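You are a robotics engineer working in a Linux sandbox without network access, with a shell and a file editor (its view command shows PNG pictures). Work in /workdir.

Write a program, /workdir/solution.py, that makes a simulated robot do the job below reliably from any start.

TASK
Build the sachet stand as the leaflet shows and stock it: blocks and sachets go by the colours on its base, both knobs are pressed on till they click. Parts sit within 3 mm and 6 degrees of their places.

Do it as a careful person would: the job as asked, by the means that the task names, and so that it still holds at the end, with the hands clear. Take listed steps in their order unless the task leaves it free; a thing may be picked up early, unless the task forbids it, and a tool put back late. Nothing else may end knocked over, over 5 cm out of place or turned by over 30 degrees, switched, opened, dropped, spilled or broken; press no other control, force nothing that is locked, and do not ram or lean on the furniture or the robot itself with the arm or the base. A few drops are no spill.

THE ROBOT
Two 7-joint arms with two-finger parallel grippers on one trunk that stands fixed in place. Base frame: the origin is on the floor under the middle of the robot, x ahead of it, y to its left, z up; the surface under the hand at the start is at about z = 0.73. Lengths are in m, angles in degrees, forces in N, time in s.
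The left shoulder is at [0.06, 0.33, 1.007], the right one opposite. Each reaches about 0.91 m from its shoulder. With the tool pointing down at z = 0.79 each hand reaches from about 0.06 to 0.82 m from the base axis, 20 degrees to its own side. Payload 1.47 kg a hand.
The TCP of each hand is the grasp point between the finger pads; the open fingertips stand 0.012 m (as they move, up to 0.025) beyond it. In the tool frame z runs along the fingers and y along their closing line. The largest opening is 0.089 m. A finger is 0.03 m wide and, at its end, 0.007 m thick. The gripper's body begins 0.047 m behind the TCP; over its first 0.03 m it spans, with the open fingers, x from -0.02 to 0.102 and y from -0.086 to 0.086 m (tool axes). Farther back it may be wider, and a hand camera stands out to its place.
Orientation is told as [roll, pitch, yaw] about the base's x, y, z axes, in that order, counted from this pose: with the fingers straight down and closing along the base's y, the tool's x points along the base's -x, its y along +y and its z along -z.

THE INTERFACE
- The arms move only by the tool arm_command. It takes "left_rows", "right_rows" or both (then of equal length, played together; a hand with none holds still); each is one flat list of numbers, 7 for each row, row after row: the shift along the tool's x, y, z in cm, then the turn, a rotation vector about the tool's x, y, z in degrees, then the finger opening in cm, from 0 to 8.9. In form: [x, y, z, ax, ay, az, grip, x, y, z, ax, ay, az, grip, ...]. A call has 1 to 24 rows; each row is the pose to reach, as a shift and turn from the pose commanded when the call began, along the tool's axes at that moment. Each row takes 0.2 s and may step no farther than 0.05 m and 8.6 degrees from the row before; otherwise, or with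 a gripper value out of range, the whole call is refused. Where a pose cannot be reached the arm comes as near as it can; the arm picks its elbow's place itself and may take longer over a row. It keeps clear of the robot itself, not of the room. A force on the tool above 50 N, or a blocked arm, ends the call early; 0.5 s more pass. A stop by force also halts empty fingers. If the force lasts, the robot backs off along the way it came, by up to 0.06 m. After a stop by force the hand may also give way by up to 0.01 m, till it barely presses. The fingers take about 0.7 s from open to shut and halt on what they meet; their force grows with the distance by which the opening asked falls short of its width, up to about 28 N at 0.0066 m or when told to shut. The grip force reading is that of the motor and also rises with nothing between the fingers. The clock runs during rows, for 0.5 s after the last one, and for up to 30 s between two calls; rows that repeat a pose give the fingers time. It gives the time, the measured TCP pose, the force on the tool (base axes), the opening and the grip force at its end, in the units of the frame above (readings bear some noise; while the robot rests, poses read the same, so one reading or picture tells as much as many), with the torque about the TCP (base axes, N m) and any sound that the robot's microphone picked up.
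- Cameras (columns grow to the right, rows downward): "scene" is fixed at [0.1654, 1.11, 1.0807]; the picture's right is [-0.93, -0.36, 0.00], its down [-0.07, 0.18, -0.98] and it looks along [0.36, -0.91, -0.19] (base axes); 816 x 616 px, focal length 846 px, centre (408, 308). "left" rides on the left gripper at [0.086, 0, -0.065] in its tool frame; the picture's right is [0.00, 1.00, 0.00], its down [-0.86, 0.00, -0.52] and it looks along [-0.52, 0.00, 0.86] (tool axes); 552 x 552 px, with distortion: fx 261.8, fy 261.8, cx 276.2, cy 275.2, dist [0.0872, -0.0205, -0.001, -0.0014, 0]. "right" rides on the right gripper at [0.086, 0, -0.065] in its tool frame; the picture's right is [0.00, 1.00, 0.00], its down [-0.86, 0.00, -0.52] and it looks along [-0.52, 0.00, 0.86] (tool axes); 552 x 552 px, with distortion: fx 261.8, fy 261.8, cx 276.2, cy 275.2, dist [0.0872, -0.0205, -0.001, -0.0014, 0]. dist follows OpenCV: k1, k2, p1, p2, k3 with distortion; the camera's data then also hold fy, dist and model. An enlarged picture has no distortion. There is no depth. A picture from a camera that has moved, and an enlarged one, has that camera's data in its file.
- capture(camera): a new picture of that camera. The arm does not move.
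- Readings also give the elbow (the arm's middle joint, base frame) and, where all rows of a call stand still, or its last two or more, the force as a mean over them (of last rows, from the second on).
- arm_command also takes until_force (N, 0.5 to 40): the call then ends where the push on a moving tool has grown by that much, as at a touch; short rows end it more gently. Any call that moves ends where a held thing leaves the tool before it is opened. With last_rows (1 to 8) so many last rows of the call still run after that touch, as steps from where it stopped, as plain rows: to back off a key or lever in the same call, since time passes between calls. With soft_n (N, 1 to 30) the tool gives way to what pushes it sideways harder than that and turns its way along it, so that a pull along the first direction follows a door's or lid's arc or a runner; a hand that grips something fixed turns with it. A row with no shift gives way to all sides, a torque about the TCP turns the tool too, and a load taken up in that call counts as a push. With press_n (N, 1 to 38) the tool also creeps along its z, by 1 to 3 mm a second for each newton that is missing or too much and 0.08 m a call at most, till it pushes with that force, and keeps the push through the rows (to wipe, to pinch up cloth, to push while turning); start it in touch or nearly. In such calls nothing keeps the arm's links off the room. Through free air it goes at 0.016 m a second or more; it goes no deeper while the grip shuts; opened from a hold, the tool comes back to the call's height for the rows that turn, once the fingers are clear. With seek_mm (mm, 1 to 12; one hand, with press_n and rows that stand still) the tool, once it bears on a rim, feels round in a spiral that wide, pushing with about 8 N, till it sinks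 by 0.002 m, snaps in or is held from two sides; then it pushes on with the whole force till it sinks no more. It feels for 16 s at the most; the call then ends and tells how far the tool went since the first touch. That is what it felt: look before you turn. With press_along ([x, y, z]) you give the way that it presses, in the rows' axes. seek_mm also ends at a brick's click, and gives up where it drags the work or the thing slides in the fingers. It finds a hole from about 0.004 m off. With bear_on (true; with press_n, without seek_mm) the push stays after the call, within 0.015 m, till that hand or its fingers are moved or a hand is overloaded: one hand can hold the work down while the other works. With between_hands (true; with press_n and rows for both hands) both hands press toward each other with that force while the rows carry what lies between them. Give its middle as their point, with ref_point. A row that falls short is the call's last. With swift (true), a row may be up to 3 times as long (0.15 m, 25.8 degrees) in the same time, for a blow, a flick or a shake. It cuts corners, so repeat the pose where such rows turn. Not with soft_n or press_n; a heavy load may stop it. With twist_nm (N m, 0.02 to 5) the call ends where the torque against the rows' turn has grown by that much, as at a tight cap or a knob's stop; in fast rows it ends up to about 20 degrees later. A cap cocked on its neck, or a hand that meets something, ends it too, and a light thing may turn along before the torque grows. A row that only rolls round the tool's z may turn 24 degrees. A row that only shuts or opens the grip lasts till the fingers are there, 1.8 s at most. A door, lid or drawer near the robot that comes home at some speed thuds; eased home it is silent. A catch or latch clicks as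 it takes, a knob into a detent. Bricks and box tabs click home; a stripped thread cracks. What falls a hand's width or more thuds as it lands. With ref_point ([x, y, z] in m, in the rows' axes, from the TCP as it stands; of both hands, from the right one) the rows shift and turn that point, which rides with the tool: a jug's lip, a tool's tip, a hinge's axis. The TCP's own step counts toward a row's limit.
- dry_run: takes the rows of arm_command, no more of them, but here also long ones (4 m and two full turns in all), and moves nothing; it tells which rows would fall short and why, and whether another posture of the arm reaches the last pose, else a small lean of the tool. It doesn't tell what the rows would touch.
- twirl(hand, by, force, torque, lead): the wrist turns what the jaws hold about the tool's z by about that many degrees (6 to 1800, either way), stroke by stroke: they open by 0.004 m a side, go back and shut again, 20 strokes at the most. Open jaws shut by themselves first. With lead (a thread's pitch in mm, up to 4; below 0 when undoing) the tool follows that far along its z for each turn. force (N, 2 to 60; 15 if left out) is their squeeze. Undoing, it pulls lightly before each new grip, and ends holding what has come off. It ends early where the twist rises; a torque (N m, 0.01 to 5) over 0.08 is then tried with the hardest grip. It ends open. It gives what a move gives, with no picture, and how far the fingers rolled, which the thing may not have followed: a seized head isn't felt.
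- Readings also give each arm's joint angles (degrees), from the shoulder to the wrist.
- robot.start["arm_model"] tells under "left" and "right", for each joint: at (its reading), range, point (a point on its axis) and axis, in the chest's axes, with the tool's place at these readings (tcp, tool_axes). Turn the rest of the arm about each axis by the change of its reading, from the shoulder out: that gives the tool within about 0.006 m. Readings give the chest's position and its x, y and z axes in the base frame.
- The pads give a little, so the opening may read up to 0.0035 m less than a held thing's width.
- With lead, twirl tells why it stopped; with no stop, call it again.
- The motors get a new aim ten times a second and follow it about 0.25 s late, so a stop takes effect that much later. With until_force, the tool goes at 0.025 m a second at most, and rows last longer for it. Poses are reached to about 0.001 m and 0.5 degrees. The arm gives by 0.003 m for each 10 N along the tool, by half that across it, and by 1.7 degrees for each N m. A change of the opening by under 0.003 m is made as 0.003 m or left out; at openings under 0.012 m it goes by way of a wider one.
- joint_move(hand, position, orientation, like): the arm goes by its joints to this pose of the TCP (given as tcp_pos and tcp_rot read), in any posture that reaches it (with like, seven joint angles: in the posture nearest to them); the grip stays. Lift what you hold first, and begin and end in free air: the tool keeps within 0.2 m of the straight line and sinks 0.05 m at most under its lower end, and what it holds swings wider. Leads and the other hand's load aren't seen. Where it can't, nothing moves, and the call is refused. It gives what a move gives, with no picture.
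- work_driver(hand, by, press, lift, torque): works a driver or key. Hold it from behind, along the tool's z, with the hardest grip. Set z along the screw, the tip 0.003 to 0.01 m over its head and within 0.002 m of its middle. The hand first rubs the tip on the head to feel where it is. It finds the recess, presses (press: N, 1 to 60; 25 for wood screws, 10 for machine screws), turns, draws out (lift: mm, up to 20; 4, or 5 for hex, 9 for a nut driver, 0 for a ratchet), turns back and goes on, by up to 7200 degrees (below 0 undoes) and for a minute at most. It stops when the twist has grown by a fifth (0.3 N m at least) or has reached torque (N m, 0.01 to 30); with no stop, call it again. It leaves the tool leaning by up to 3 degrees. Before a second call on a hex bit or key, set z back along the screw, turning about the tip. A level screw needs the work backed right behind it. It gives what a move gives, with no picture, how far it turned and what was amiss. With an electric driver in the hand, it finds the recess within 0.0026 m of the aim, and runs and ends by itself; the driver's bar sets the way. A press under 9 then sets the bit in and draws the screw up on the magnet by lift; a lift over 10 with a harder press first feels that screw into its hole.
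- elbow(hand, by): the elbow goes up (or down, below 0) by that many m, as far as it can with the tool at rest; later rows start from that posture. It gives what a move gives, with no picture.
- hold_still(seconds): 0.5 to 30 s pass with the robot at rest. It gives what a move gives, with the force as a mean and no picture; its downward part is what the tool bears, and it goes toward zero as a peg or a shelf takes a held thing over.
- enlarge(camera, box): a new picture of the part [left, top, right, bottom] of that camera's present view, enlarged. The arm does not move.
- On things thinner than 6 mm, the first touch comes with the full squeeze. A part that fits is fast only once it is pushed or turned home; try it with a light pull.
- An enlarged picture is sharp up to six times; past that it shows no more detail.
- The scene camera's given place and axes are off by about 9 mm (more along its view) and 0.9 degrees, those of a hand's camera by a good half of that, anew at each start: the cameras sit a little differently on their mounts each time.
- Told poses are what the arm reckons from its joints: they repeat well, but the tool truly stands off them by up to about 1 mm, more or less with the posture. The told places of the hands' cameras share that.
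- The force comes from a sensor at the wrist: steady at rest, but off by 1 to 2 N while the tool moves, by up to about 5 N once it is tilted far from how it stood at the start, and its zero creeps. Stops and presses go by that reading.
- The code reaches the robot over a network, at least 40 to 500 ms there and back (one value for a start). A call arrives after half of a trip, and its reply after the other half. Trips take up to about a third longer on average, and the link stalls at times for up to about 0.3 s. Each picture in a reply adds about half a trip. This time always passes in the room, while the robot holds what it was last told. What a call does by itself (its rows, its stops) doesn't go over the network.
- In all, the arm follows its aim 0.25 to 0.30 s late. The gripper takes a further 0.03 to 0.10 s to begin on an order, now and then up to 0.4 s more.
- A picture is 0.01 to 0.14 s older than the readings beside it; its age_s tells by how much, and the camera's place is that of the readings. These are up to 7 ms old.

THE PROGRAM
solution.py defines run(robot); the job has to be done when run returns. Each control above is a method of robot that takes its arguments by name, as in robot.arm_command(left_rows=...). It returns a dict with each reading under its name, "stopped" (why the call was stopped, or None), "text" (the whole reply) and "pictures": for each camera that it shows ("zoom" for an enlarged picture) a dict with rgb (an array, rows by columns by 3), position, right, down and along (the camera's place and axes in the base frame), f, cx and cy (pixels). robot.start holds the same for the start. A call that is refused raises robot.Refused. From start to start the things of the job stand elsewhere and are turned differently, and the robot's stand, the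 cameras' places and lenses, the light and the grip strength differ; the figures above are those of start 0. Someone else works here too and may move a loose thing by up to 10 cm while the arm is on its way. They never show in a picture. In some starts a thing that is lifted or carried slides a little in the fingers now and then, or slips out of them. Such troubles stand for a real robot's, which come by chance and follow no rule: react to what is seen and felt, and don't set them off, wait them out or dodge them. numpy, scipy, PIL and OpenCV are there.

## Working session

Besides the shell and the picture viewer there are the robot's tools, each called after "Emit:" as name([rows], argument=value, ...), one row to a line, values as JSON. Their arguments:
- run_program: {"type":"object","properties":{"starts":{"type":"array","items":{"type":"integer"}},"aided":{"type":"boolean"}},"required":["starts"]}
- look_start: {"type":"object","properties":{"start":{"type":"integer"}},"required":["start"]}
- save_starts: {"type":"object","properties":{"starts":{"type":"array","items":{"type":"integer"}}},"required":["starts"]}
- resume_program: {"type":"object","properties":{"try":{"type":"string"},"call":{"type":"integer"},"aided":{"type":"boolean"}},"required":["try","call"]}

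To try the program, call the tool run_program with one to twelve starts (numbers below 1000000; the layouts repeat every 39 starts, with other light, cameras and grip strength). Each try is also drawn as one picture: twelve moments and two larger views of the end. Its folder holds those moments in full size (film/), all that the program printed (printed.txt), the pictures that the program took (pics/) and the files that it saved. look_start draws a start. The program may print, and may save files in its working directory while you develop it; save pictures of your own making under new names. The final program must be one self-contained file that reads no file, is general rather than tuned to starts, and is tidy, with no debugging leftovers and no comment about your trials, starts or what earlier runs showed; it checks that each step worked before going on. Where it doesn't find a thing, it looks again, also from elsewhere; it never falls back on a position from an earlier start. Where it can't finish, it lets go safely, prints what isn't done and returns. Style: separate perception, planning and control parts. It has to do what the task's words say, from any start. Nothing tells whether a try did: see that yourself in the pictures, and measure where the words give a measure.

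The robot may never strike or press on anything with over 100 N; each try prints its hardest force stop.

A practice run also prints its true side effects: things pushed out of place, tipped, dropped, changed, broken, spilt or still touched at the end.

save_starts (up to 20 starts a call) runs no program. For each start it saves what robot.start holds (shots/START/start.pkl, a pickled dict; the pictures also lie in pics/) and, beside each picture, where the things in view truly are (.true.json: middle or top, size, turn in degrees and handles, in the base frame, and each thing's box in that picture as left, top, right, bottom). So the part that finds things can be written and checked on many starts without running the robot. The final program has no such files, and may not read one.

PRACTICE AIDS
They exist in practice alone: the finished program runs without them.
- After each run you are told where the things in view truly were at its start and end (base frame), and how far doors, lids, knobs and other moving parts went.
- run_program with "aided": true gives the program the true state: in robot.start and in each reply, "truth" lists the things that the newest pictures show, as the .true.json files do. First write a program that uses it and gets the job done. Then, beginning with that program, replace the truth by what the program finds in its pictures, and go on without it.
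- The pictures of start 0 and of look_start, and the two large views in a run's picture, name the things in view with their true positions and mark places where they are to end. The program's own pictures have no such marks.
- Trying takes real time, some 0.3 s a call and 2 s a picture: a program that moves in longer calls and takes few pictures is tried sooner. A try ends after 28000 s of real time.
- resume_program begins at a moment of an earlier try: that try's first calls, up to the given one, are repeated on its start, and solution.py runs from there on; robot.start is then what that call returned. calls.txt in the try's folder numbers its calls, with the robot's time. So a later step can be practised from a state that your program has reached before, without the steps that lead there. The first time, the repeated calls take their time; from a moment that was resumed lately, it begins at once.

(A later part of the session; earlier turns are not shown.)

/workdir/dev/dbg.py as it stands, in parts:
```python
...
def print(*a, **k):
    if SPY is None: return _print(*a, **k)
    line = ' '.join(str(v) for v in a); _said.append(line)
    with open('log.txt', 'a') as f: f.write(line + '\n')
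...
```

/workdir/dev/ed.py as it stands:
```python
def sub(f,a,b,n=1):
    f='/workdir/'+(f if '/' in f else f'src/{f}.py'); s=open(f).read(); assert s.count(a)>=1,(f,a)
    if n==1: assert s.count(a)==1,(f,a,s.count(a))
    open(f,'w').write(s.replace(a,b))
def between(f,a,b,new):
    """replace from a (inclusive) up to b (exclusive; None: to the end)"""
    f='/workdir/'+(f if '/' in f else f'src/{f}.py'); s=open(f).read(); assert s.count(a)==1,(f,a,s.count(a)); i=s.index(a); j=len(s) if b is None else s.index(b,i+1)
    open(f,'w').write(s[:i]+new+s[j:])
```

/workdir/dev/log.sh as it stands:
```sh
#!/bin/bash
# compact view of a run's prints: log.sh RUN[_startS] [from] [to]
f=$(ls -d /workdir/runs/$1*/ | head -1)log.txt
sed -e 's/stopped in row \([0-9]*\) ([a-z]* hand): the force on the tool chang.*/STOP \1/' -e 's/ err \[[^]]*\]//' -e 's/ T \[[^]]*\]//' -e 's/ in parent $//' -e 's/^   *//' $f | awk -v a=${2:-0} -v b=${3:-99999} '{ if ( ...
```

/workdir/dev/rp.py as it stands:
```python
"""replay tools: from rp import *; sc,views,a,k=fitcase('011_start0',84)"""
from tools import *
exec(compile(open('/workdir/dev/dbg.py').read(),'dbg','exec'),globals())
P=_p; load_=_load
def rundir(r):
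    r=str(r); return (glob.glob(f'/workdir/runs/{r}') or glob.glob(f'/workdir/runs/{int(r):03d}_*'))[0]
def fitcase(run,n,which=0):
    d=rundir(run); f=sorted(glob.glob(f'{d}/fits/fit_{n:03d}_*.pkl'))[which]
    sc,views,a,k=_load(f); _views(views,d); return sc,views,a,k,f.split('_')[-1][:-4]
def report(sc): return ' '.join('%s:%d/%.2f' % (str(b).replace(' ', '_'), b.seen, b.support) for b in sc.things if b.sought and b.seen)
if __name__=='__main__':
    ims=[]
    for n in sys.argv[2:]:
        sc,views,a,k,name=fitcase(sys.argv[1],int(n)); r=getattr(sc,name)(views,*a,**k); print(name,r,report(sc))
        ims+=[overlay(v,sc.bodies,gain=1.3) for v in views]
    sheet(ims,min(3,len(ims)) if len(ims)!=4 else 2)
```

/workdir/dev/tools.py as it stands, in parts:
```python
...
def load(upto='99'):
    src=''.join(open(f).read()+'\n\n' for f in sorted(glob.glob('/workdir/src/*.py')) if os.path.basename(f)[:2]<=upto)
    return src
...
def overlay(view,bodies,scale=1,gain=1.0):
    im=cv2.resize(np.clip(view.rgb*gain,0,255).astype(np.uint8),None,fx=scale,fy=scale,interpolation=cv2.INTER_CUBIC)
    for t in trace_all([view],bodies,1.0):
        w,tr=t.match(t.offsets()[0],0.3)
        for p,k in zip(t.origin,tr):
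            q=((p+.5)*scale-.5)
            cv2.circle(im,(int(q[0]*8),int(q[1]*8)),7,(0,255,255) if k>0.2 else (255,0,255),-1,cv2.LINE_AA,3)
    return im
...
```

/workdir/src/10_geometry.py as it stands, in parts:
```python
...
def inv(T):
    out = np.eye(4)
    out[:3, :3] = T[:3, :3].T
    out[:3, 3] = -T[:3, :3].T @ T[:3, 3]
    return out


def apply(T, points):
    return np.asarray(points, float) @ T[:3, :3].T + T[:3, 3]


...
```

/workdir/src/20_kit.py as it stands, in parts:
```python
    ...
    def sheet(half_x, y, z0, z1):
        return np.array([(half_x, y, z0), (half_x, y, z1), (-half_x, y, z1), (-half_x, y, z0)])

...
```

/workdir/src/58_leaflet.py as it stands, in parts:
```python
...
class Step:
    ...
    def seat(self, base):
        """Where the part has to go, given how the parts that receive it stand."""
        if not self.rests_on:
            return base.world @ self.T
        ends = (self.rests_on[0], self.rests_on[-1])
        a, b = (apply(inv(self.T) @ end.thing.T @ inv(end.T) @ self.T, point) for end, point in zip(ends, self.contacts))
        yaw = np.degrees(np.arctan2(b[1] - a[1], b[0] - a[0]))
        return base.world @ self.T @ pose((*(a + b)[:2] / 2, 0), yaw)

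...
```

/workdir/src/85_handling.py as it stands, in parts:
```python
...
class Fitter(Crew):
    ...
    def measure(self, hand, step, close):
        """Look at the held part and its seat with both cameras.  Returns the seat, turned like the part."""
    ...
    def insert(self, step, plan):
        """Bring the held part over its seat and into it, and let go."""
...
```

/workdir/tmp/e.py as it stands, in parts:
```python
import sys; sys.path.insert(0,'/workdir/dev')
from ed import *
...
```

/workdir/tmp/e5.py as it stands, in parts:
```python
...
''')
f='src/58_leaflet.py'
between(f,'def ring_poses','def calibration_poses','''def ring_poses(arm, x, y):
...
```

```bash
cd /workdir; python3 - <<'E'
import sys; sys.path.insert(0,'/workdir/dev')
from ed import *
sub('58_leaflet',"""        ends = (self.rests_on[0], self.rests_on[-1])
        a, b = (apply(inv(self.T) @ end.thing.T @ inv(end.T) @ self.T, point) for end, point in zip(ends, self.contacts))""",
"""        ends = (self.rests_on[0].thing, self.rests_on[-1].thing)
        a, b = (apply(inv(self.T) @ end.T @ inv(end.home) @ self.T, point) for end, point in zip(ends, self.contacts))""")
E
dev/log.sh 027_start12 410 | grep -vE "^fit_.*(identify|measure)" | tail -22 | cut -c1-200; ls runs/027_start12/state* | tail -1; ./py dev/cl.py 027_start12 $(ls runs/027_start12/fits/*recover* | tail -1 | grep -oE "fit_[0-9]+" | cut -c5-)
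```

```text
miss (1.6 1.6 76.4 | 1.8 -0.4 -0.2) hold (-1.6 0.6 0.1 | -1.7 -0.3 0.6) drift (0.3 0.5 0.0 | -0.0 0.0 -0.0) (0.4 0.3 -0.4 | -0.1 0.1 0.0) base (624.6 -16.2 730.0 | -0.0 -0.0 93.1)
#417 636s l [659.7 124.  845.9] F [0.3, 0.0, -0.8] w 0.006  
miss (-1.5 2.7 54.3 | -0.1 0.2 0.8) hold (-0.8 -0.9 0.3 | -1.5 -0.1 0.2) drift (0.3 1.2 -0.3 | -0.1 0.1 -0.0) (0.6 0.4 -0.6 | -0.2 0.2 0.0) base (623.7 -16.4 730.0 | -0.0 -0.0 93.0)
#424 645s l [658.3 122.6 791. ] F [1.7, 0.0, 1.0] w 0.006  
#425 647s l [658.3 122.7 791.1] F [1.1, 0.2, 0.5] w 0.006 STOP 4 ( 
low (0.0 -1.0 0.3 | 0.1 -0.2 -0.2)
fit_430_inspect 1.0s base:598/0.82 end_board:691/0.84 end_board:317/0.89 side_rail:326/0.94 red_block:224/0.98 green_block:147/0.91 blue_block:154/0.99 True
at (665.2 -13.8 745.9 | -0.5 0.6 -87.0) in parent (0.2 -41.5 15.9 | 0.2 1.1 -179.8)
fitted: side rail
Stopped: no hand can fetch the side rail.  Not done: side rail, top bar, knob, knob, sign.
END calls 432 sim 656.2 real 636 waiting 453
runs/027_start12/state_430.pkl
5 views; cloud 2097 2.4s
True (622.5 222.4 747.0 | 72.2 -2.0 -2.6) [621.45 203.37 753.06] side_rail:1606/0.65
     1393 [621. 203. 753.]  72.2 -2.0 -2.6) sup 0.94 seen 1571 res 0.97 up 0.00 True
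     1393 [621. 203. 753.]  72.3 -2.0 -2.6) sup 0.94 seen 1571 res 0.97 up 0.00 True
     840 [621. 203. 753.]  -107.7 2.8 -2.1) sup 0.76 seen 1604 res 0.95 up 0.00 True
     834 [621. 203. 753.]  -107.9 2.8 -2.1) sup 0.76 seen 1604 res 0.95 up 0.00 True
     641 [615. 204. 753.]  72.1 -2.0 -2.6) sup 0.70 seen 1565 res 0.95 up 0.00 True
```

View /workdir/tmp/m.png

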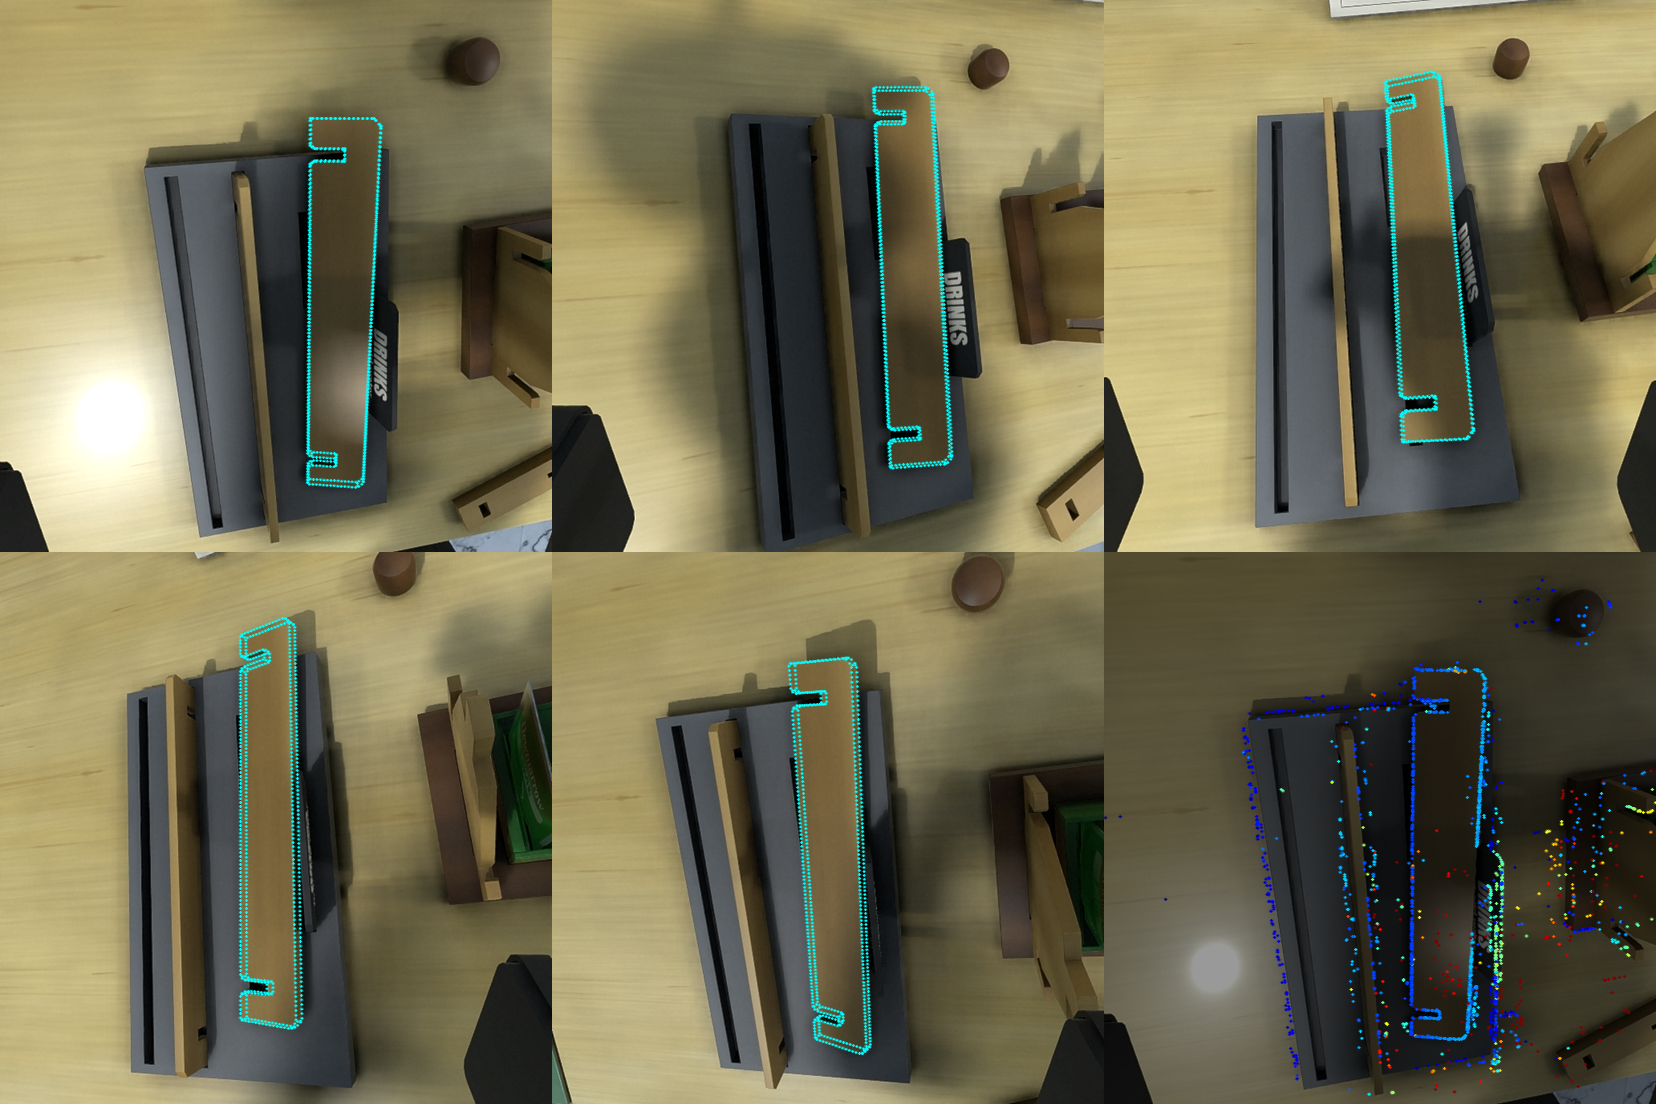

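```bash
cd /workdir; dev/log.sh 027_start6 500 | grep -vE "^fit_.*(identify|measure)|^(miss|low)" | tail -62 | cut -c1-200
```

```text
#504 987s l [518.6  -4.8 856.9] F [-0.4, 0.0, -0.6] w 0.006  
#511 998s l [518.4  -4.8 807.4] F [-0.2, 0.1, -0.6] w 0.006  
#512 1000s l [518.3  -4.9 805.8] F [-0.3, 0.0, -0.5] w 0.006  
fit_517_inspect 0.6s base:575/0.72 end_board:419/0.77 end_board:270/0.81 side_rail:848/0.84 red_block:52/0.88 green_block:92/0.87 blue_block:126/0.83 True
at (511.7 31.8 745.9 | -0.2 -0.6 101.2) in parent (-0.5 42.0 15.9 | -0.5 -0.2 0.2)
fitted: side rail
== #517 1003s side rail left tilt 2 w40 bite 4 at (-25 23 20) z(0.00 -1.00 0.00) open 58 cost 5.7 sites 1 (1.1s)
fit_519_locate 0.0s side_rail:213/0.93 True
at (535.5 360.4 747.0 | 87.9 1.5 1.6)
fit_521_locate 0.1s side_rail:202/0.93 True
at (535.2 360.7 747.2 | 87.9 1.5 1.6)
#522 1018s l [511.6 340.3 771.6] F [-0.2, 0.1, -0.2] w 0.058  
#523 shut w 40.0 f 27.6 F [-0.1  0.2 -0.1]
#524 1023s l [511.4 340.5 825.6] F [-0.2, 0.1, -0.9] w 0.04  
-- #524 1023s hand_over left gives w40 bite 4 at (-25 23 20) z(0.00 -1.00 0.00), taken w6 bite 14 at (33 0 51) z(-0.00 0.00 -1.00) at (445.5 17.8 1000.9 | 47.4 -31.9 2.3) (0.2s)
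#526 1027s r [ 381.1 -204.  1050. ] F [0.3, 0.7, 0.0] w 0.0212 STOP 1 (left hand): the held thing left the tool; the commanded pose is now the measured o {'heard': 'thud, thud, thud, thud'}
the right arm did not get there (stopped in row 1 (left hand): the held thing left the tool; the commanded pose is now the measured one)
-- #526 1027s hand_over left gives w40 bite 4 at (-25 23 20) z(0.00 -1.00 0.00), taken w6 bite 14 at (33 0 51) z(-0.00 0.00 -1.00) at (445.5 17.8 1000.9 | 47.4 -31.9 2.3) (0.2s)
the side rail slipped out of the fingers
-- #528 1031s search side rail from [ 436.86  204.12 1012.83] (0.0s)
fit_546_recover 5.4s  False
truth [] middle [ 436.86  204.12 1012.83]
at (445.9 218.2 1001.9 | 47.4 -31.7 2.1)
fit_565_recover 7.5s  False
truth [] middle [ 436.86  204.12 1012.83]
at (445.9 218.2 1001.9 | 47.4 -31.7 2.1)
fit_584_recover 8.5s  False
truth [] middle [ 436.86  204.12 1012.83]
at (445.9 218.2 1001.9 | 47.4 -31.7 2.1)
fit_603_recover 5.6s  False
truth [] middle [ 436.86  204.12 1012.83]
at (445.9 218.2 1001.9 | 47.4 -31.7 2.1)
fit_620_recover 7.6s  False
truth [] middle [ 436.86  204.12 1012.83]
at (445.9 218.2 1001.9 | 47.4 -31.7 2.1)
fit_640_recover 6.6s  False
truth [] middle [ 436.86  204.12 1012.83]
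at (445.9 218.2 1001.9 | 47.4 -31.7 2.1)
fit_659_recover 6.2s  True
truth [] middle [845.3  -71.53 799.79]
at (835.9 -72.1 782.1 | -21.9 21.4 -82.5)
Stopped: no hand can fetch the side rail.  Not done: side rail, top bar, knob, knob, sign.
END calls 660 sim 1267.6 real 974 waiting 712
```

```bash
cd /workdir; dev/log.sh 027_start6 | grep -vE "^fit_.*(identify|measure|locate)|^(miss|low)" | grep -B22 -A12 "end board slipped" | cut -c1-220; for s in 0 3 4 6 7 8 9 12; do dev/log.sh 027_start$s | grep -E "hand_over|set_down|put_away|slipped" | cut -c1-150; done
```

```text
fitted: green sachet
== #269 528s end board left tilt 0 w6 bite 52 at (0 0 135) z(-0.00 0.00 -1.00) open 24 cost 0.8 sites 2 (0.2s)
at (476.5 272.1 735.0 | -0.4 -0.1 0.1) in parent (-68.6 -18.5 5.0 | -0.3 -0.1 0.0)
at (476.3 272.3 735.0 | -0.3 -0.1 0.2) in parent (-68.5 -18.5 5.0 | -0.3 -0.1 0.2)
#277 552s l [476.8 272.7 870.7] F [-0.4, -0.1, 0.2] w 0.0244  
#278 shut w 6.0 f 27.3 F [-0.6 -0.1  0. ]
#279 556s l [477.1 273.2 891.2] F [-0.4, 0.0, -0.5] w 0.006  
DROP at (484.7 244.3 863.3 | 0.2 0.0 0.8)
#281 559s l [ 501.5  188.7 1000.5] F [0.1, 0.5, 0.1] w 0.036  {'heard': 'thud'}
the end board was dropped for practice
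-- #281 559s search end board from [500.91 188.07 945.64] (0.0s)
fit_301_recover 6.4s  True
truth [('end board', [495.0, 197.0, 777.0], {'yaw': 24.0, 'tilt': 86, 'foot_top_z': [0.744, 0.81]})] middle [494.03 197.9  776.27]
at (463.8 272.8 769.9 | 87.5 -2.6 38.1)
== #301 586s end board left tilt 11 w50 bite 9 at (64 14 35) z(-0.26 -0.97 -0.00) open 68 cost 7.2 sites 1 (1.0s)
at (463.1 272.5 770.0 | 87.5 -2.6 38.1)
at (462.8 272.6 770.0 | 87.5 -2.6 38.1)
#306 601s l [522.8 262.5 813.8] F [-0.5, -0.1, 0.4] w 0.0676  
#307 shut w 50.0 f 28.1 F [-0.7 -0.2  0.3]
#308 605s l [522.7 263.  833.4] F [-0.5, -0.1, -0.3] w 0.05  
-- #308 605s hand_over left gives w50 bite 9 at (64 14 35) z(-0.26 -0.97 0.00), taken w6 bite 52 at (0 0 135) z(-0.00 0.00 -1.00) at (430.3 53.1 956.1 | 45.6 -31.0 35.7) (0.1s)
#309 607s l [515.2 265.  916.5] F [-0.6, -0.3, 0.6] w 0.0 STOP 5 (left hand): the held thing left the tool; the commanded pose is now the measured o 
the end board slipped out of the fingers
-- #309 607s search end board from [483.92 200.51 880.71] (0.0s)
fit_329_recover 9.0s  True
truth [('end board', [450.0, 193.0, 749.0], {'yaw': 32.0, 'tilt': 89, 'foot_top_z': [0.744, 0.753]})] middle [449.28 194.08 747.82]
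at (406.0 262.5 746.7 | -30.8 108.1 -109.3)
== #329 634s end board left tilt 14 w50 bite 9 at (55 -19 35) z(0.26 0.97 0.00) open 68 cost 7.3 sites 1 (0.4s)
at (405.8 262.6 747.2 | -30.9 108.0 -109.2)
at (405.7 262.8 747.5 | -31.1 107.9 -109.1)
#334 651s l [378.4 203.6 767.4] F [-0.3, 0.1, -0.2] w 0.0676  
#335 shut w 50.0 f 27.1 F [-0.4  0.1  0. ]
#336 654s l [378.5 203.7 787.4] F [-0.6, 0.0, -0.8] w 0.05  
-- #336 654s hand_over left gives w50 bite 9 at (55 -19 35) z(0.26 0.97 0.00), taken w6 bite 52 at (0 0 135) z(-0.00 0.00 -1.00) at (488.1 63.6 1004.8 | 50.5 71.1 -136.8) (0.1s)
fit_342_gauge 1.0s end_board:335/0.91 True
-- #158 245s hand_over right gives w82 bite 4 at (-16 10 41) z(0.00 -1.00 0.00), taken w6 bite 28 at (24 0 79) z(-0.00 0.00 -1.00) at (450.8 -41.5 991
-- #376 572s hand_over left gives w40 bite 4 at (-25 23 20) z(0.00 -1.00 0.00), taken w6 bite 9 at (33 0 56) z(-0.00 0.00 -1.00) at (446.4 19.9 999.7 
-- #308 605s hand_over left gives w50 bite 9 at (64 14 35) z(-0.26 -0.97 0.00), taken w6 bite 52 at (0 0 135) z(-0.00 0.00 -1.00) at (430.3 53.1 956.1
the end board slipped out of the fingers
-- #336 654s hand_over left gives w50 bite 9 at (55 -19 35) z(0.26 0.97 0.00), taken w6 bite 52 at (0 0 135) z(-0.00 0.00 -1.00) at (488.1 63.6 1004.8
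-- #407 794s hand_over left gives w50 bite 9 at (-58 16 35) z(0.00 -1.00 0.00), taken w6 bite 40 at (3 0 147) z(-0.17 0.00 -0.98) at (499.6 60.9 1006.
-- #524 1023s hand_over left gives w40 bite 4 at (-25 23 20) z(0.00 -1.00 0.00), taken w6 bite 14 at (33 0 51) z(-0.00 0.00 -1.00) at (445.5 17.8 1000
-- #526 1027s hand_over left gives w40 bite 4 at (-25 23 20) z(0.00 -1.00 0.00), taken w6 bite 14 at (33 0 51) z(-0.00 0.00 -1.00) at (445.5 17.8 1000
the side rail slipped out of the fingers
the green sachet slipped out of the fingers
-- #467 731s hand_over left gives w40 bite 4 at (25 -23 20) z(0.00 1.00 0.00), taken w6 bite 14 at (-36 0 52) z(0.09 -0.00 -1.00) at (447.2 18.6 1001.
-- #722 1108s hand_over left gives w4 bite 18 at (0 0 -6) z(-0.00 0.00 1.00), taken w4 bite 18 at (-3 0 54) z(0.09 -0.00 -1.00) at (430.1 24.2 1029.7 
-- #166 272s hand_over right gives w82 bite 4 at (16 10 41) z(0.00 -1.00 0.00), taken w6 bite 28 at (-27 0 80) z(0.34 -0.00 -0.94) at (467.3 -40.4 100
-- #337 543s hand_over left gives w50 bite 9 at (-55 -19 35) z(-0.26 0.97 0.00), taken w6 bite 52 at (0 0 135) z(-0.00 0.00 -1.00) at (421.9 63.6 967.
-- #407 647s hand_over left gives w50 bite 9 at (64 14 35) z(-0.26 -0.97 0.00), taken w6 bite 52 at (0 0 135) z(-0.00 0.00 -1.00) at (430.3 53.1 956.1
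```

```bash
cd /workdir; dev/log.sh 027_start0 | grep -A200 "^==.* sign" | cut -c1-170 | sed -e 's/ drift.*//' -e 's/base:.*sign:/sign:/' | awk '/^low/{print "   " $0; next} /^#.*STOP/{printf "%s ", $0; next} {print}' | head -60
```

```text
== #549 793s sign left tilt 0 w4 bite 26 at (0 0 45) z(-0.00 0.00 -1.00) open 22 cost 0.9 sites 2 (0.2s)
fit_551_locate 0.1s rack_of_boards:45/1.00 sign:115/0.94 True
at (601.0 234.4 734.7 | -0.6 -0.1 0.1) in parent (-0.2 -56.5 4.9 | -0.6 -0.1 0.1)
fit_553_locate 0.1s rack_of_boards:46/0.72 sign:146/0.82 True
at (604.0 234.5 734.7 | -0.4 -0.1 -0.1) in parent (-0.1 -56.4 4.9 | -0.4 -0.1 -0.1)
#554 801s l [603.  233.9 781.5] F [-1.1, -0.1, 0.5] w 0.022  
#555 shut w 4.0 f 25.5 F [-1.1 -0.1  0.6]
#556 804s l [603.8 233.9 801.2] F [-1.2, -0.1, 0.0] w 0.004  
-- #556 804s insert left tilt 0 open/drop (16, 0) cost 0.3 (0.0s)
fit_560_measure 3.6s sign:444/0.73 end_board:203/0.89 end_board:290/0.87 side_rail:121/0.95 side_rail:407/0.88 red_block:79/0.90 green_block:50/0.94 blue_bl
miss (-6.2 -1.3 34.5 | -0.5 0.3 1.3) hold (-5.7 1.0 -1.0 | -0.7 -0.3 -1.2)
#561 815s l [587.3  33.  932.9] F [-1.0, -0.1, 0.2] w 0.004  
fit_565_measure 8.3s sign:540/0.66 end_board:233/0.91 end_board:332/0.86 side_rail:168/0.95 side_rail:494/0.90 red_block:124/0.85 green_block:39/1.00 blue_b
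miss (0.5 -0.6 12.7 | 0.0 -0.1 -0.2) hold (-5.5 1.0 -1.1 | -0.7 -0.1 -1.1)
#566 822s l [587.5  32.6 929.6] F [-1.2, 0.1, 0.9] w 0.004 STOP 8 (     low (0.7 -0.3 9.5 | 0.2 0.2 -0.2)
#567 824s l [587.8  33.1 929.4] F [-1.0, 0.1, 1.3] w 0.004 STOP 6 (     low (0.3 -0.6 9.3 | -0.0 0.0 -0.1)
#568 825s l [587.6  33.1 929.4] F [-0.8, 0.0, 1.1] w 0.004 STOP 6 (     low (0.6 -0.1 9.3 | 0.1 0.0 -0.1)
#569 827s l [588.3  34.2 929.7] F [-0.5, 0.1, 0.9] w 0.004 STOP 6 (     low (-0.8 1.1 9.6 | 0.1 0.0 -0.1)
#570 829s l [589.1  33.7 929.7] F [-1.2, 0.4, 0.8] w 0.004 STOP 5 (     low (0.1 0.3 9.6 | -0.0 0.0 -0.1)
#571 831s l [586.9  34.  929.2] F [-1.2, 0.2, 0.8] w 0.004 STOP 7 (     low (-0.4 0.2 9.1 | 0.1 0.0 -0.2)
#572 832s l [588.1  33.4 929.5] F [-0.8, 0.3, 0.6] w 0.004 STOP 6 (     low (0.0 -0.2 9.3 | 0.1 -0.3 0.2)
#573 834s l [588.6  33.7 929.4] F [-1.1, 0.1, 0.9] w 0.004 STOP 6 (     low (0.5 0.2 9.2 | 0.1 -0.3 0.2)
#574 836s l [586.9  33.6 929.1] F [-0.9, -0.1, 0.2] w 0.004 STOP 6 (     low (-0.4 0.6 8.9 | 0.2 0.0 0.2)
#575 838s l [589.   33.6 929.6] F [-1.1, -0.1, 1.1] w 0.004 STOP 5 (     low (0.2 -0.8 9.4 | -0.4 -0.4 0.1)
fit_580_measure 3.5s sign:538/0.71 end_board:233/0.91 end_board:338/0.84 side_rail:170/0.91 side_rail:490/0.93 red_block:125/0.82 green_block:41/0.98 blue_b
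miss (-0.3 -0.5 12.8 | -0.7 1.0 0.1) hold (-5.0 1.1 -1.7 | -1.5 -0.8 -1.0)
#581 845s l [588.1  33.5 929.3] F [-1.2, 0.3, 0.8] w 0.004 STOP 8 (     low (0.4 0.1 9.6 | 0.2 0.2 -0.3)
#582 847s l [587.8  33.9 929.3] F [-0.8, 0.2, 0.7] w 0.004 STOP 6 (     low (0.0 0.4 9.6 | 0.2 0.2 -0.2)
#583 849s l [587.8  33.6 929.3] F [-1.0, 0.2, 0.9] w 0.004 STOP 6 (     low (0.0 -0.3 9.6 | 0.2 0.2 -0.3)
#584 851s l [588.6  34.4 929.4] F [-1.1, 0.2, 0.7] w 0.004 STOP 6 (     low (-0.2 -0.2 9.7 | -0.3 0.2 0.3)
#585 852s l [587.   34.1 929.3] F [-0.9, 0.3, 0.5] w 0.004 STOP 6 (     low (-0.4 -0.1 9.6 | 0.0 0.1 0.2)
#586 854s l [588.4  33.8 929.3] F [-1.2, 0.2, 0.6] w 0.004 STOP 6 (     low (0.1 -0.7 9.6 | 0.0 -0.0 0.2)
#587 856s l [588.2  34.5 929.5] F [-0.9, 0.0, 1.2] w 0.004 STOP 6 (     low (-0.2 0.7 9.8 | 0.1 0.1 0.2)
#588 858s l [587.1  33.8 929.2] F [-1.1, 0.1, 1.0] w 0.004 STOP 7 (     low (-0.4 -0.4 9.5 | 0.0 0.1 -0.3)
#589 860s l [589.   34.7 929.5] F [-0.8, 0.2, 0.9] w 0.004 STOP 6 (     low (-0.4 -0.3 9.8 | 0.1 -0.0 -0.3)
#590 862s l [586.8  33.9 928.8] F [-1.0, -0.2, 0.6] w 0.004 STOP 6 (     low (-0.1 0.5 9.1 | 0.2 0.3 -0.1)
fit_595_measure 3.9s sign:541/0.69 end_board:233/0.92 end_board:328/0.86 side_rail:172/0.94 side_rail:488/0.92 red_block:119/0.91 green_block:45/1.00 blue_b
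miss (-0.5 -0.6 12.4 | 0.3 -0.0 0.1) hold (-5.0 1.0 -1.8 | -1.0 -1.1 -1.1)
#596 870s l [588.3  33.8 929.3] F [-0.9, 0.1, 0.7] w 0.004 STOP 8 (     low (0.2 -0.3 9.9 | -0.1 0.0 0.1)
#597 871s l [589.1  33.7 929.2] F [-1.2, 0.0, 0.7] w 0.004 STOP 6 (     low (0.3 -0.1 9.8 | -0.1 -0.1 0.1)
#598 873s l [587.4  34.  929.1] F [-1.3, 0.0, 0.9] w 0.004 STOP 6 (     low (0.1 -1.0 9.7 | -0.1 0.1 0.1)
#599 875s l [587.6  33.7 928.8] F [-1.1, -0.1, 1.0] w 0.004 STOP 6 (     low (-0.3 -0.1 9.4 | 0.1 0.3 0.2)
#600 877s l [589.6  34.6 929.4] F [-1.1, -0.2, 0.7] w 0.004 STOP 6 (     low (-0.2 -0.2 9.9 | -0.1 -0.2 -0.2)
#601 879s l [587.   34.4 928.7] F [-1.0, 0.4, 0.1] w 0.004 STOP 7 (     low (-0.5 0.1 9.3 | 0.1 0.2 -0.1)
#602 880s l [589.1  33.8 929.3] F [-0.9, 0.1, 1.0] w 0.004 STOP 5 (     low (0.1 -0.2 9.8 | -0.3 -0.5 -0.1)
#603 882s l [588.9  34.4 929.5] F [-1.1, 0.2, 1.6] w 0.004 STOP 6 (     low (0.2 -0.2 10.1 | 0.1 0.1 -0.1)
#604 884s l [586.8  33.4 928.2] F [-0.6, 0.2, 0.7] w 0.004 STOP 7 (     low (-0.2 0.5 8.8 | 0.3 0.4 0.0)
#605 886s l [590.7  34.7 929.2] F [-1.3, 0.5, 0.7] w 0.004 STOP 5 (     low (-0.2 0.0 9.7 | 0.0 -0.6 -0.1)
the sign does not go in
-- #607 888s insert left tilt 1 open/drop (16, 0) cost 0.3 (0.0s)
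fit_611_measure 3.0s sign:440/0.73 end_board:211/0.90 end_board:264/0.84 side_rail:119/0.95 side_rail:401/0.89 red_block:72/0.93 green_block:47/0.96 blue_bl
miss (-1.1 0.8 32.5 | 0.3 0.9 0.2) hold (-5.9 0.9 -1.4 | -0.6 -1.9 -1.2)
#612 895s l [588.3  34.3 932. ] F [-1.0, 0.6, 0.1] w 0.004  
fit_616_measure 6.9s sign:545/0.68 end_board:233/0.91 end_board:326/0.85 side_rail:174/0.95 side_rail:486/0.92 red_block:127/0.88 green_block:44/0.95 blue_b
miss (-0.3 0.6 11.9 | 0.7 0.1 0.2) hold (-5.9 0.8 -1.2 | 0.0 -2.1 -1.0)
#617 902s l [588.7  33.6 929.3] F [-0.9, 0.5, 0.7] w 0.004 STOP 8 (     low (0.6 0.5 9.1 | 0.2 -0.1 0.3)
#618 904s l [588.6  33.1 929.2] F [-1.0, 0.5, 1.2] w 0.004 STOP 6 (     low (0.9 -0.1 9.0 | 0.2 0.0 0.3)
#619 906s l [588.5  33.2 928.9] F [-1.1, 0.5, 1.1] w 0.004 STOP 7 (     low (1.2 0.0 8.7 | -0.3 -0.1 -0.3)
#620 907s l [587.5  33.6 927.8] F [-1.0, 0.1, 0.0] w 0.004 STOP 6 (     low (0.1 -0.2 7.6 | 0.2 0.0 0.3)
#621 909s l [589.8  33.6 929.4] F [-0.6, 0.2, 1.1] w 0.004 STOP 6 (     low (0.8 0.7 9.2 | 0.3 -0.1 0.3)
```

```bash
cd /workdir; dev/log.sh 027_start8 | grep -A200 "^==.* sign" | cut -c1-220 | sed -e 's/ drift.*//' -e 's/base:.*sign:/sign:/' | head -60
```

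```text
== #672 1037s sign left tilt 0 w4 bite 26 at (0 0 45) z(-0.00 0.00 -1.00) open 22 cost 0.7 sites 2 (0.1s)
fit_674_locate 0.1s rack_of_boards:46/1.00 sign:117/0.93 True
at (552.8 398.8 735.0 | 0.0 -1.2 180.0) in parent (-0.3 -57.5 5.0 | -0.8 -0.0 -0.0)
fit_676_locate 0.1s rack_of_boards:63/0.83 sign:147/0.83 True
at (552.3 398.6 735.0 | -0.0 0.5 -179.9) in parent (-0.5 -57.3 5.0 | -0.3 -0.0 0.0)
#677 1046s l [552.  398.3 780.6] F [-0.8, 0.7, -0.1] w 0.0219  
#678 shut w 0.0 f 20.9 F [-0.6  0.9  0.1]
the sign was not between the fingers
-- #680 1051s search sign from [552.29 398.45 758.54] (0.0s)
fit_698_recover 4.4s  False
truth [] middle [552.29 398.45 758.54]
at (552.3 398.6 735.0 | -0.0 0.5 -179.9) in parent (-0.5 -57.3 5.0 | -0.3 -0.0 0.0)
fit_715_recover 4.8s  True
truth [('drinks sign', [545.0, 284.0, 758.0], {'yaw': 0.0, 'tilt': 0, 'foot_top_z': [0.735, 0.782]})] middle [544.77 284.49 756.57]
at (544.6 285.1 780.1 | 178.6 -0.1 0.5)
== #715 1092s sign left tilt 1 w4 bite 18 at (0 0 -6) z(-0.00 0.00 1.00) open 22 cost 0.8 sites 1 (0.8s)
fit_717_locate 0.0s sign:146/0.92 True
at (545.7 285.1 780.1 | 178.6 0.4 0.5)
fit_719_locate 0.0s sign:145/0.92 True
at (545.4 285.4 780.1 | 178.6 0.6 0.5)
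#720 1105s l [545.  285.2 787.8] F [-0.7, 0.6, 0.3] w 0.0216  
#721 shut w 3.9 f 23.9 F [-0.8  0.7  0.3]
#722 1108s l [544.5 285.6 808.4] F [-0.4, 0.8, 0.2] w 0.0039  
-- #722 1108s hand_over left gives w4 bite 18 at (0 0 -6) z(-0.00 0.00 1.00), taken w4 bite 18 at (-3 0 54) z(0.09 -0.00 -1.00) at (430.1 24.2 1029.7 | 81.7 50.0 -46.5) (0.1s)
fit_727_gauge 1.3s sign:189/0.76 True
hold (13.6 1.0 6.2 | -0.6 2.7 0.1)
fit_730_gauge 1.4s sign:251/0.79 True
hold (4.6 -1.1 10.9 | -2.7 -20.5 1.0)
#731 1128s r [ 426.5  -38.  1038.9] F [0.3, -1.2, -1.6] w 0.0177  
#732 shut w 3.9 f 24.1 F [-0.4 -0.8 -2. ]
-- #736 1138s insert right tilt 5 open/drop (16, 0) cost 0.4 (0.0s)
fit_741_measure 3.3s sign:368/0.83 end_board:219/0.82 end_board:303/0.87 side_rail:402/0.95 side_rail:136/0.91 red_block:75/0.84 green_block:11/1.00 blue_block:44/0.89 top_bar:1001/0.97 knob:196/0.92 knob:1
miss (-13.1 -1.2 26.5 | -0.1 20.2 0.9) hold (-2.1 -0.5 9.1 | -0.1 -20.0 -0.6)
the sign has turned in the fingers
-- #741 1146s insert right tilt 25 open/drop (16, 0) cost 0.8 (0.0s)
fit_745_measure 3.0s sign:370/0.77 end_board:219/0.80 end_board:234/0.86 side_rail:434/0.94 side_rail:154/0.94 red_block:103/0.78 green_block:77/0.81 blue_block:64/0.73 top_bar:996/0.94 knob:198/0.92 knob:1
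miss (0.2 -0.2 33.3 | -0.1 0.2 -0.1) hold (-2.0 -0.5 9.0 | -0.3 -20.1 -0.5)
#746 1158s r [542.8  77.9 948.7] F [0.2, -0.9, -1.3] w 0.0039  
fit_750_measure 4.0s sign:434/0.79 end_board:276/0.82 end_board:220/0.88 side_rail:609/0.96 side_rail:258/0.95 red_block:177/0.80 green_block:200/0.80 blue_block:111/0.77 top_bar:1026/0.95 knob:196/0.92 kno
miss (-0.2 0.0 13.0 | 0.2 0.3 -0.1) hold (-2.0 -0.4 9.1 | 0.1 -20.1 -0.5)
#751 1165s r [543.   78.  944.4] F [0.6, -1.1, -0.2] w 0.0039 STOP 9 ( 
low (-0.1 -0.3 8.8 | 0.1 0.3 -0.1)
#752 1167s r [543.   77.8 944.4] F [0.6, -0.9, -0.2] w 0.0039 STOP 6 ( 
low (-0.0 -0.8 8.8 | 0.0 -0.0 -0.0)
#753 1169s r [542.6  78.  944.4] F [0.4, -1.1, -0.2] w 0.0039 STOP 7 ( 
low (0.5 0.2 8.8 | 0.0 -0.0 -0.0)
#754 1171s r [542.8  78.2 944.3] F [0.2, -1.1, -0.4] w 0.0039 STOP 6 ( 
low (0.2 0.3 8.7 | 0.0 -0.0 -0.0)
#755 1173s r [541.6  77.7 944. ] F [0.3, -0.9, -0.2] w 0.0039 STOP 6 ( 
low (0.1 0.1 8.4 | 0.0 -0.0 -0.0)
#756 1175s r [543.   77.8 944.1] F [0.4, -0.9, -0.3] w 0.0039 STOP 6 ( 
low (0.2 0.7 8.5 | 0.0 -0.0 -0.0)
#757 1177s r [542.5  78.2 944.1] F [0.1, -0.7, 0.0] w 0.0039 STOP 7 ( 
low (0.1 -0.3 8.5 | 0.0 -0.0 -0.0)
#758 1179s r [541.9  77.6 944.1] F [0.4, -0.9, -0.2] w 0.0039 STOP 6 ( 
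low (0.3 0.2 8.5 | 0.0 -0.0 -0.0)
#759 1182s r [544.3  77.9 936.2] F [-0.1, -1.0, 0.1] w 0.0039 STOP 13  
low (-0.0 -0.2 0.6 | 0.0 -0.0 -0.0)
fit_764_inspect 0.8s sign:424/0.83 end_board:228/0.84 end_board:225/0.92 side_rail:444/0.95 side_rail:144/0.96 red_block:112/0.95 green_block:97/0.88 blue_block:26/0.96 top_bar:858/0.96 knob:196/0.91 knob:1
at (543.3 88.8 875.1 | 0.1 -0.2 90.7) in parent (0.9 -0.2 145.1 | -0.1 -0.2 0.3)
```

```bash
cd /workdir; dev/log.sh 027_start8 300 430 | grep -vE "^fit_.*(identify|measure)|^(miss|low|#)" | cut -c1-200 | head -48; ./py dev/rp.py 027_start0 551 553 565
```

```text
fit_301_recover 6.4s  True
truth [('end board', [482.0, 360.0, 814.0], {'yaw': -3.0, 'tilt': 29, 'foot_top_z': [0.737, 0.892]})] middle [481.36 361.05 813.22]
at (472.3 322.4 742.6 | 9.8 44.2 172.7)
== #301 474s end board left tilt 31 w6 bite 40 at (5 0 146) z(-0.34 0.00 -0.94) open 24 cost 2.1 sites 2 (0.1s)
fit_305_locate 0.0s end_board:157/0.90 True
at (472.2 322.4 742.7 | 9.8 44.2 172.7)
fit_307_locate 0.0s end_board:170/0.91 True
at (472.4 322.7 742.7 | 9.8 44.2 172.6)
-- #310 493s insert left tilt 20 open/drop (18, 0) cost 0.6 (0.0s)
fit_325_inspect 0.7s base:671/0.68 end_board:812/0.89 red_block:167/0.71 green_block:88/0.62 blue_block:346/0.91 True
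at (544.0 -15.9 735.4 | -0.7 -0.2 -179.7) in parent (-105.0 -0.8 5.4 | 0.4 -0.2 90.0)
fitted: end board
== #325 511s end board left tilt 0 w6 bite 52 at (0 0 135) z(-0.00 0.00 -1.00) open 24 cost 0.6 sites 2 (0.0s)
fit_327_locate 0.1s rack_of_boards:214/0.50 sign:147/0.68 end_board:249/0.67 side_rail:153/0.48 side_rail:234/0.00 True
at (613.1 315.6 734.7 | 0.0 -0.8 -179.0) in parent (-68.0 -18.9 5.0 | 0.5 0.0 0.9)
fit_329_locate 0.1s rack_of_boards:141/0.75 sign:110/0.43 end_board:187/0.50 side_rail:153/0.47 side_rail:193/0.04 True
at (613.1 316.5 734.7 | -0.0 0.1 -179.5) in parent (-68.3 -18.6 5.0 | -0.1 -0.0 0.5)
-- #332 525s insert left tilt 0 open/drop (18, 0) cost 0.1 (0.0s)
fit_347_inspect 1.4s base:584/0.75 end_board:681/0.80 end_board:354/0.79 red_block:172/0.82 green_block:370/0.91 blue_block:69/0.90 True
at (541.9 194.3 736.4 | -0.5 -0.3 -179.7) in parent (105.0 0.7 6.4 | 0.4 -0.1 89.9)
fitted: end board
== #347 546s side rail left tilt 5 w6 bite 9 at (36 0 57) z(-0.09 0.00 -1.00) open 24 cost 4.7 sites 2 (8.5s)
fit_349_locate 0.1s rack_of_boards:43/0.37 sign:138/0.34 side_rail:191/0.42 side_rail:140/0.21 False
at (545.3 278.8 734.6 | -0.0 -1.1 180.0) in parent (-0.5 19.1 5.0 | -0.7 0.0 -0.1)
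the side rail is not where it was
-- #349 555s search rack of boards from [544.75 297.91 737.13] (0.0s)
fit_367_recover 7.9s  True
truth [] middle [544.8  341.02 737.5 ]
at (544.8 341.0 730.0 | 0.0 -0.0 -179.9)
-- #367 575s search side rail from [545.31 321.65 755.  ] (0.0s)
fit_384_recover 12.5s  True
truth [('side rail', [545.0, 360.0, 755.0], {'yaw': 0.0, 'tilt': 0, 'foot_top_z': [0.735, 0.775]})] middle [544.73 360.87 753.26]
at (544.7 360.7 733.3 | -0.0 -0.6 -180.0)
== #384 598s side rail left tilt 5 w6 bite 9 at (-36 0 57) z(0.09 -0.00 -1.00) open 24 cost 5.9 sites 2 (3.0s)
fit_387_locate 0.1s side_rail:180/0.99 True
at (547.0 359.8 733.3 | -0.0 -0.6 -179.9)
fit_389_locate 0.1s side_rail:169/1.00 True
at (547.1 359.8 733.3 | -0.0 -0.6 -179.9)
-- #392 620s insert left tilt 5 open/drop (18, 3) cost 1.8 (0.1s)
fit_410_inspect 1.5s base:635/0.80 end_board:151/0.75 end_board:565/0.88 side_rail:527/0.80 red_block:120/0.90 green_block:154/0.95 blue_block:59/0.73 True
at (501.9 89.4 745.4 | 0.0 -0.3 90.4) in parent (1.0 41.5 15.4 | -0.2 -0.2 -0.1)
fitted: side rail
== #410 641s side rail left tilt 0 w6 bite 9 at (-33 0 56) z(-0.00 0.00 -1.00) open 24 cost 4.8 sites 2 (2.7s)
fit_413_locate 0.2s rack_of_boards:132/0.85 sign:114/0.32 side_rail:231/0.21 False
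at (545.0 283.6 735.0 | -0.0 -5.1 179.8) in parent (-0.1 57.4 5.0 | -3.3 0.0 -0.3)
the side rail is not where it was
-- #413 652s search side rail from [544.96 282.45 754.97] (0.0s)
locate True rack_of_boards:45/1.00 sign:115/0.94
locate True rack_of_boards:46/0.72 sign:146/0.82
measure True base:433/0.93 sign:540/0.66 end_board:233/0.91 end_board:332/0.86 side_rail:168/0.95 side_rail:494/0.90 red_block:124/0.85 green_block:39/1.00 blue_block:45/0.78 top_bar:991/0.95 knob:129/0.82 knob:166/0.78
```

View /workdir/tmp/m.png

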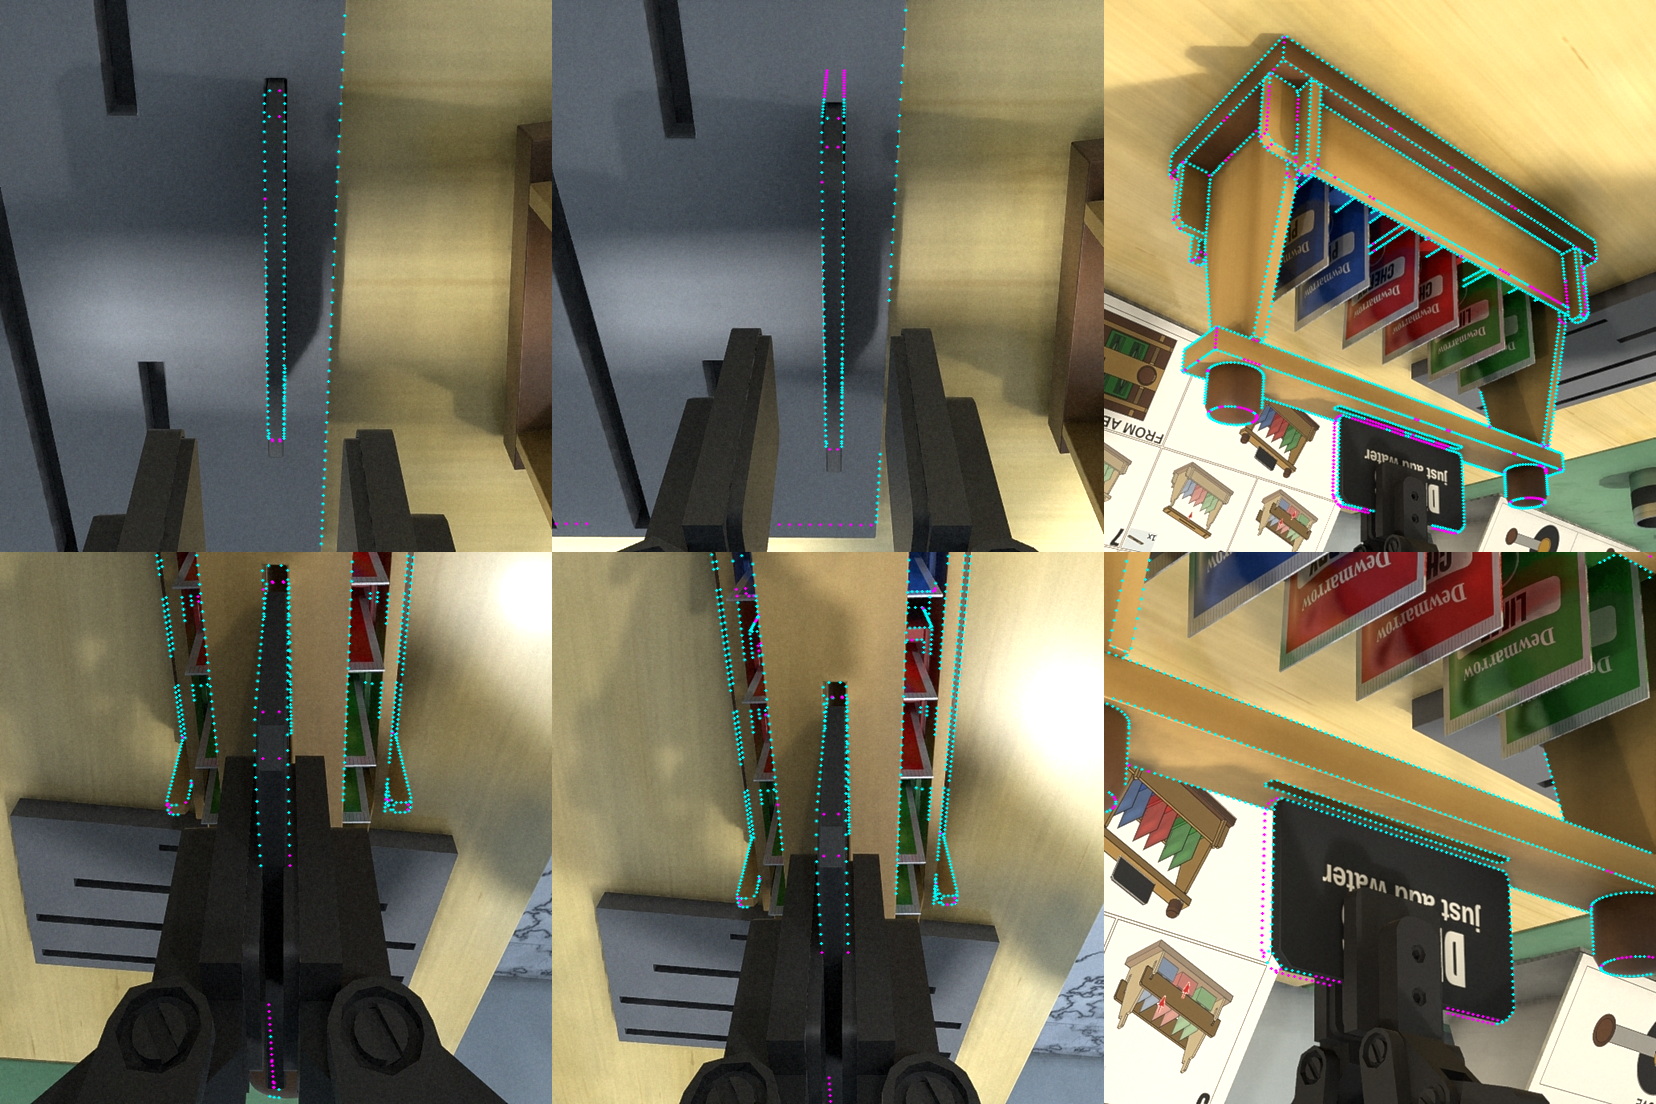

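```bash
cd /workdir; cat > tmp/a.py <<'E'
import sys; sys.path.insert(0,'dev')
from rp import *
sc,views,a,k,name=fitcase('027_start0',565); load=a[0]
r=sc.measure(views,load); print(P(load.parent.T), load.support)
v=views[-1]
im=overlay(v,sc.bodies,scale=3,gain=1.0)[650:1600,400:1400]
raw=cv2.resize((255*(v.rgb/255.)**0.5).astype(np.uint8),None,fx=3,fy=3,interpolation=cv2.INTER_CUBIC)[650:1600,400:1400]
sheet([im,raw],2,scale=0.8)
E
./py tmp/a.py; dev/log.sh 027_start8 0 300 | grep -E "rack_of_boards" | cut -c1-200; dev/log.sh 027_start8 0 40 | grep -A1 -E "rack_of_b" | cut -c1-300
```

```text
(-5.5 1.0 15.6 | -0.7 -0.1 -1.1) 0.662962962962963
fit_033_identify 18.9s rack_of_boards:684/0.23 sign:261/0.21 end_board:1167/0.75 end_board:736/0.76 side_rail:660/0.16 side_rail:738/0.26 (544.6 304.4 729.9 | -0.0 -0.0 -180.0)
fit_276_locate 0.1s rack_of_boards:97/0.21 sign:74/0.41 end_board:156/0.97 side_rail:131/0.26 side_rail:131/0.00 True
fit_278_locate 0.1s rack_of_boards:95/0.21 sign:74/0.45 end_board:147/0.95 side_rail:131/0.26 side_rail:131/0.06 True
fit_033_identify 18.9s rack_of_boards:684/0.23 sign:261/0.21 end_board:1167/0.75 end_board:736/0.76 side_rail:660/0.16 side_rail:738/0.26 (544.6 304.4 729.9 | -0.0 -0.0 -180.0)
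fit_033_identify 19.2s rack_of_sachets:1540/0.78 sachet:419/0.57 sachet:507/0.59 sachet:441/0.37 sachet:415/0.61 sachet:385/0.61 sachet:574/0.38 (544.1 -184.4 730.2 | 0.0 -0.1 0.1)
```

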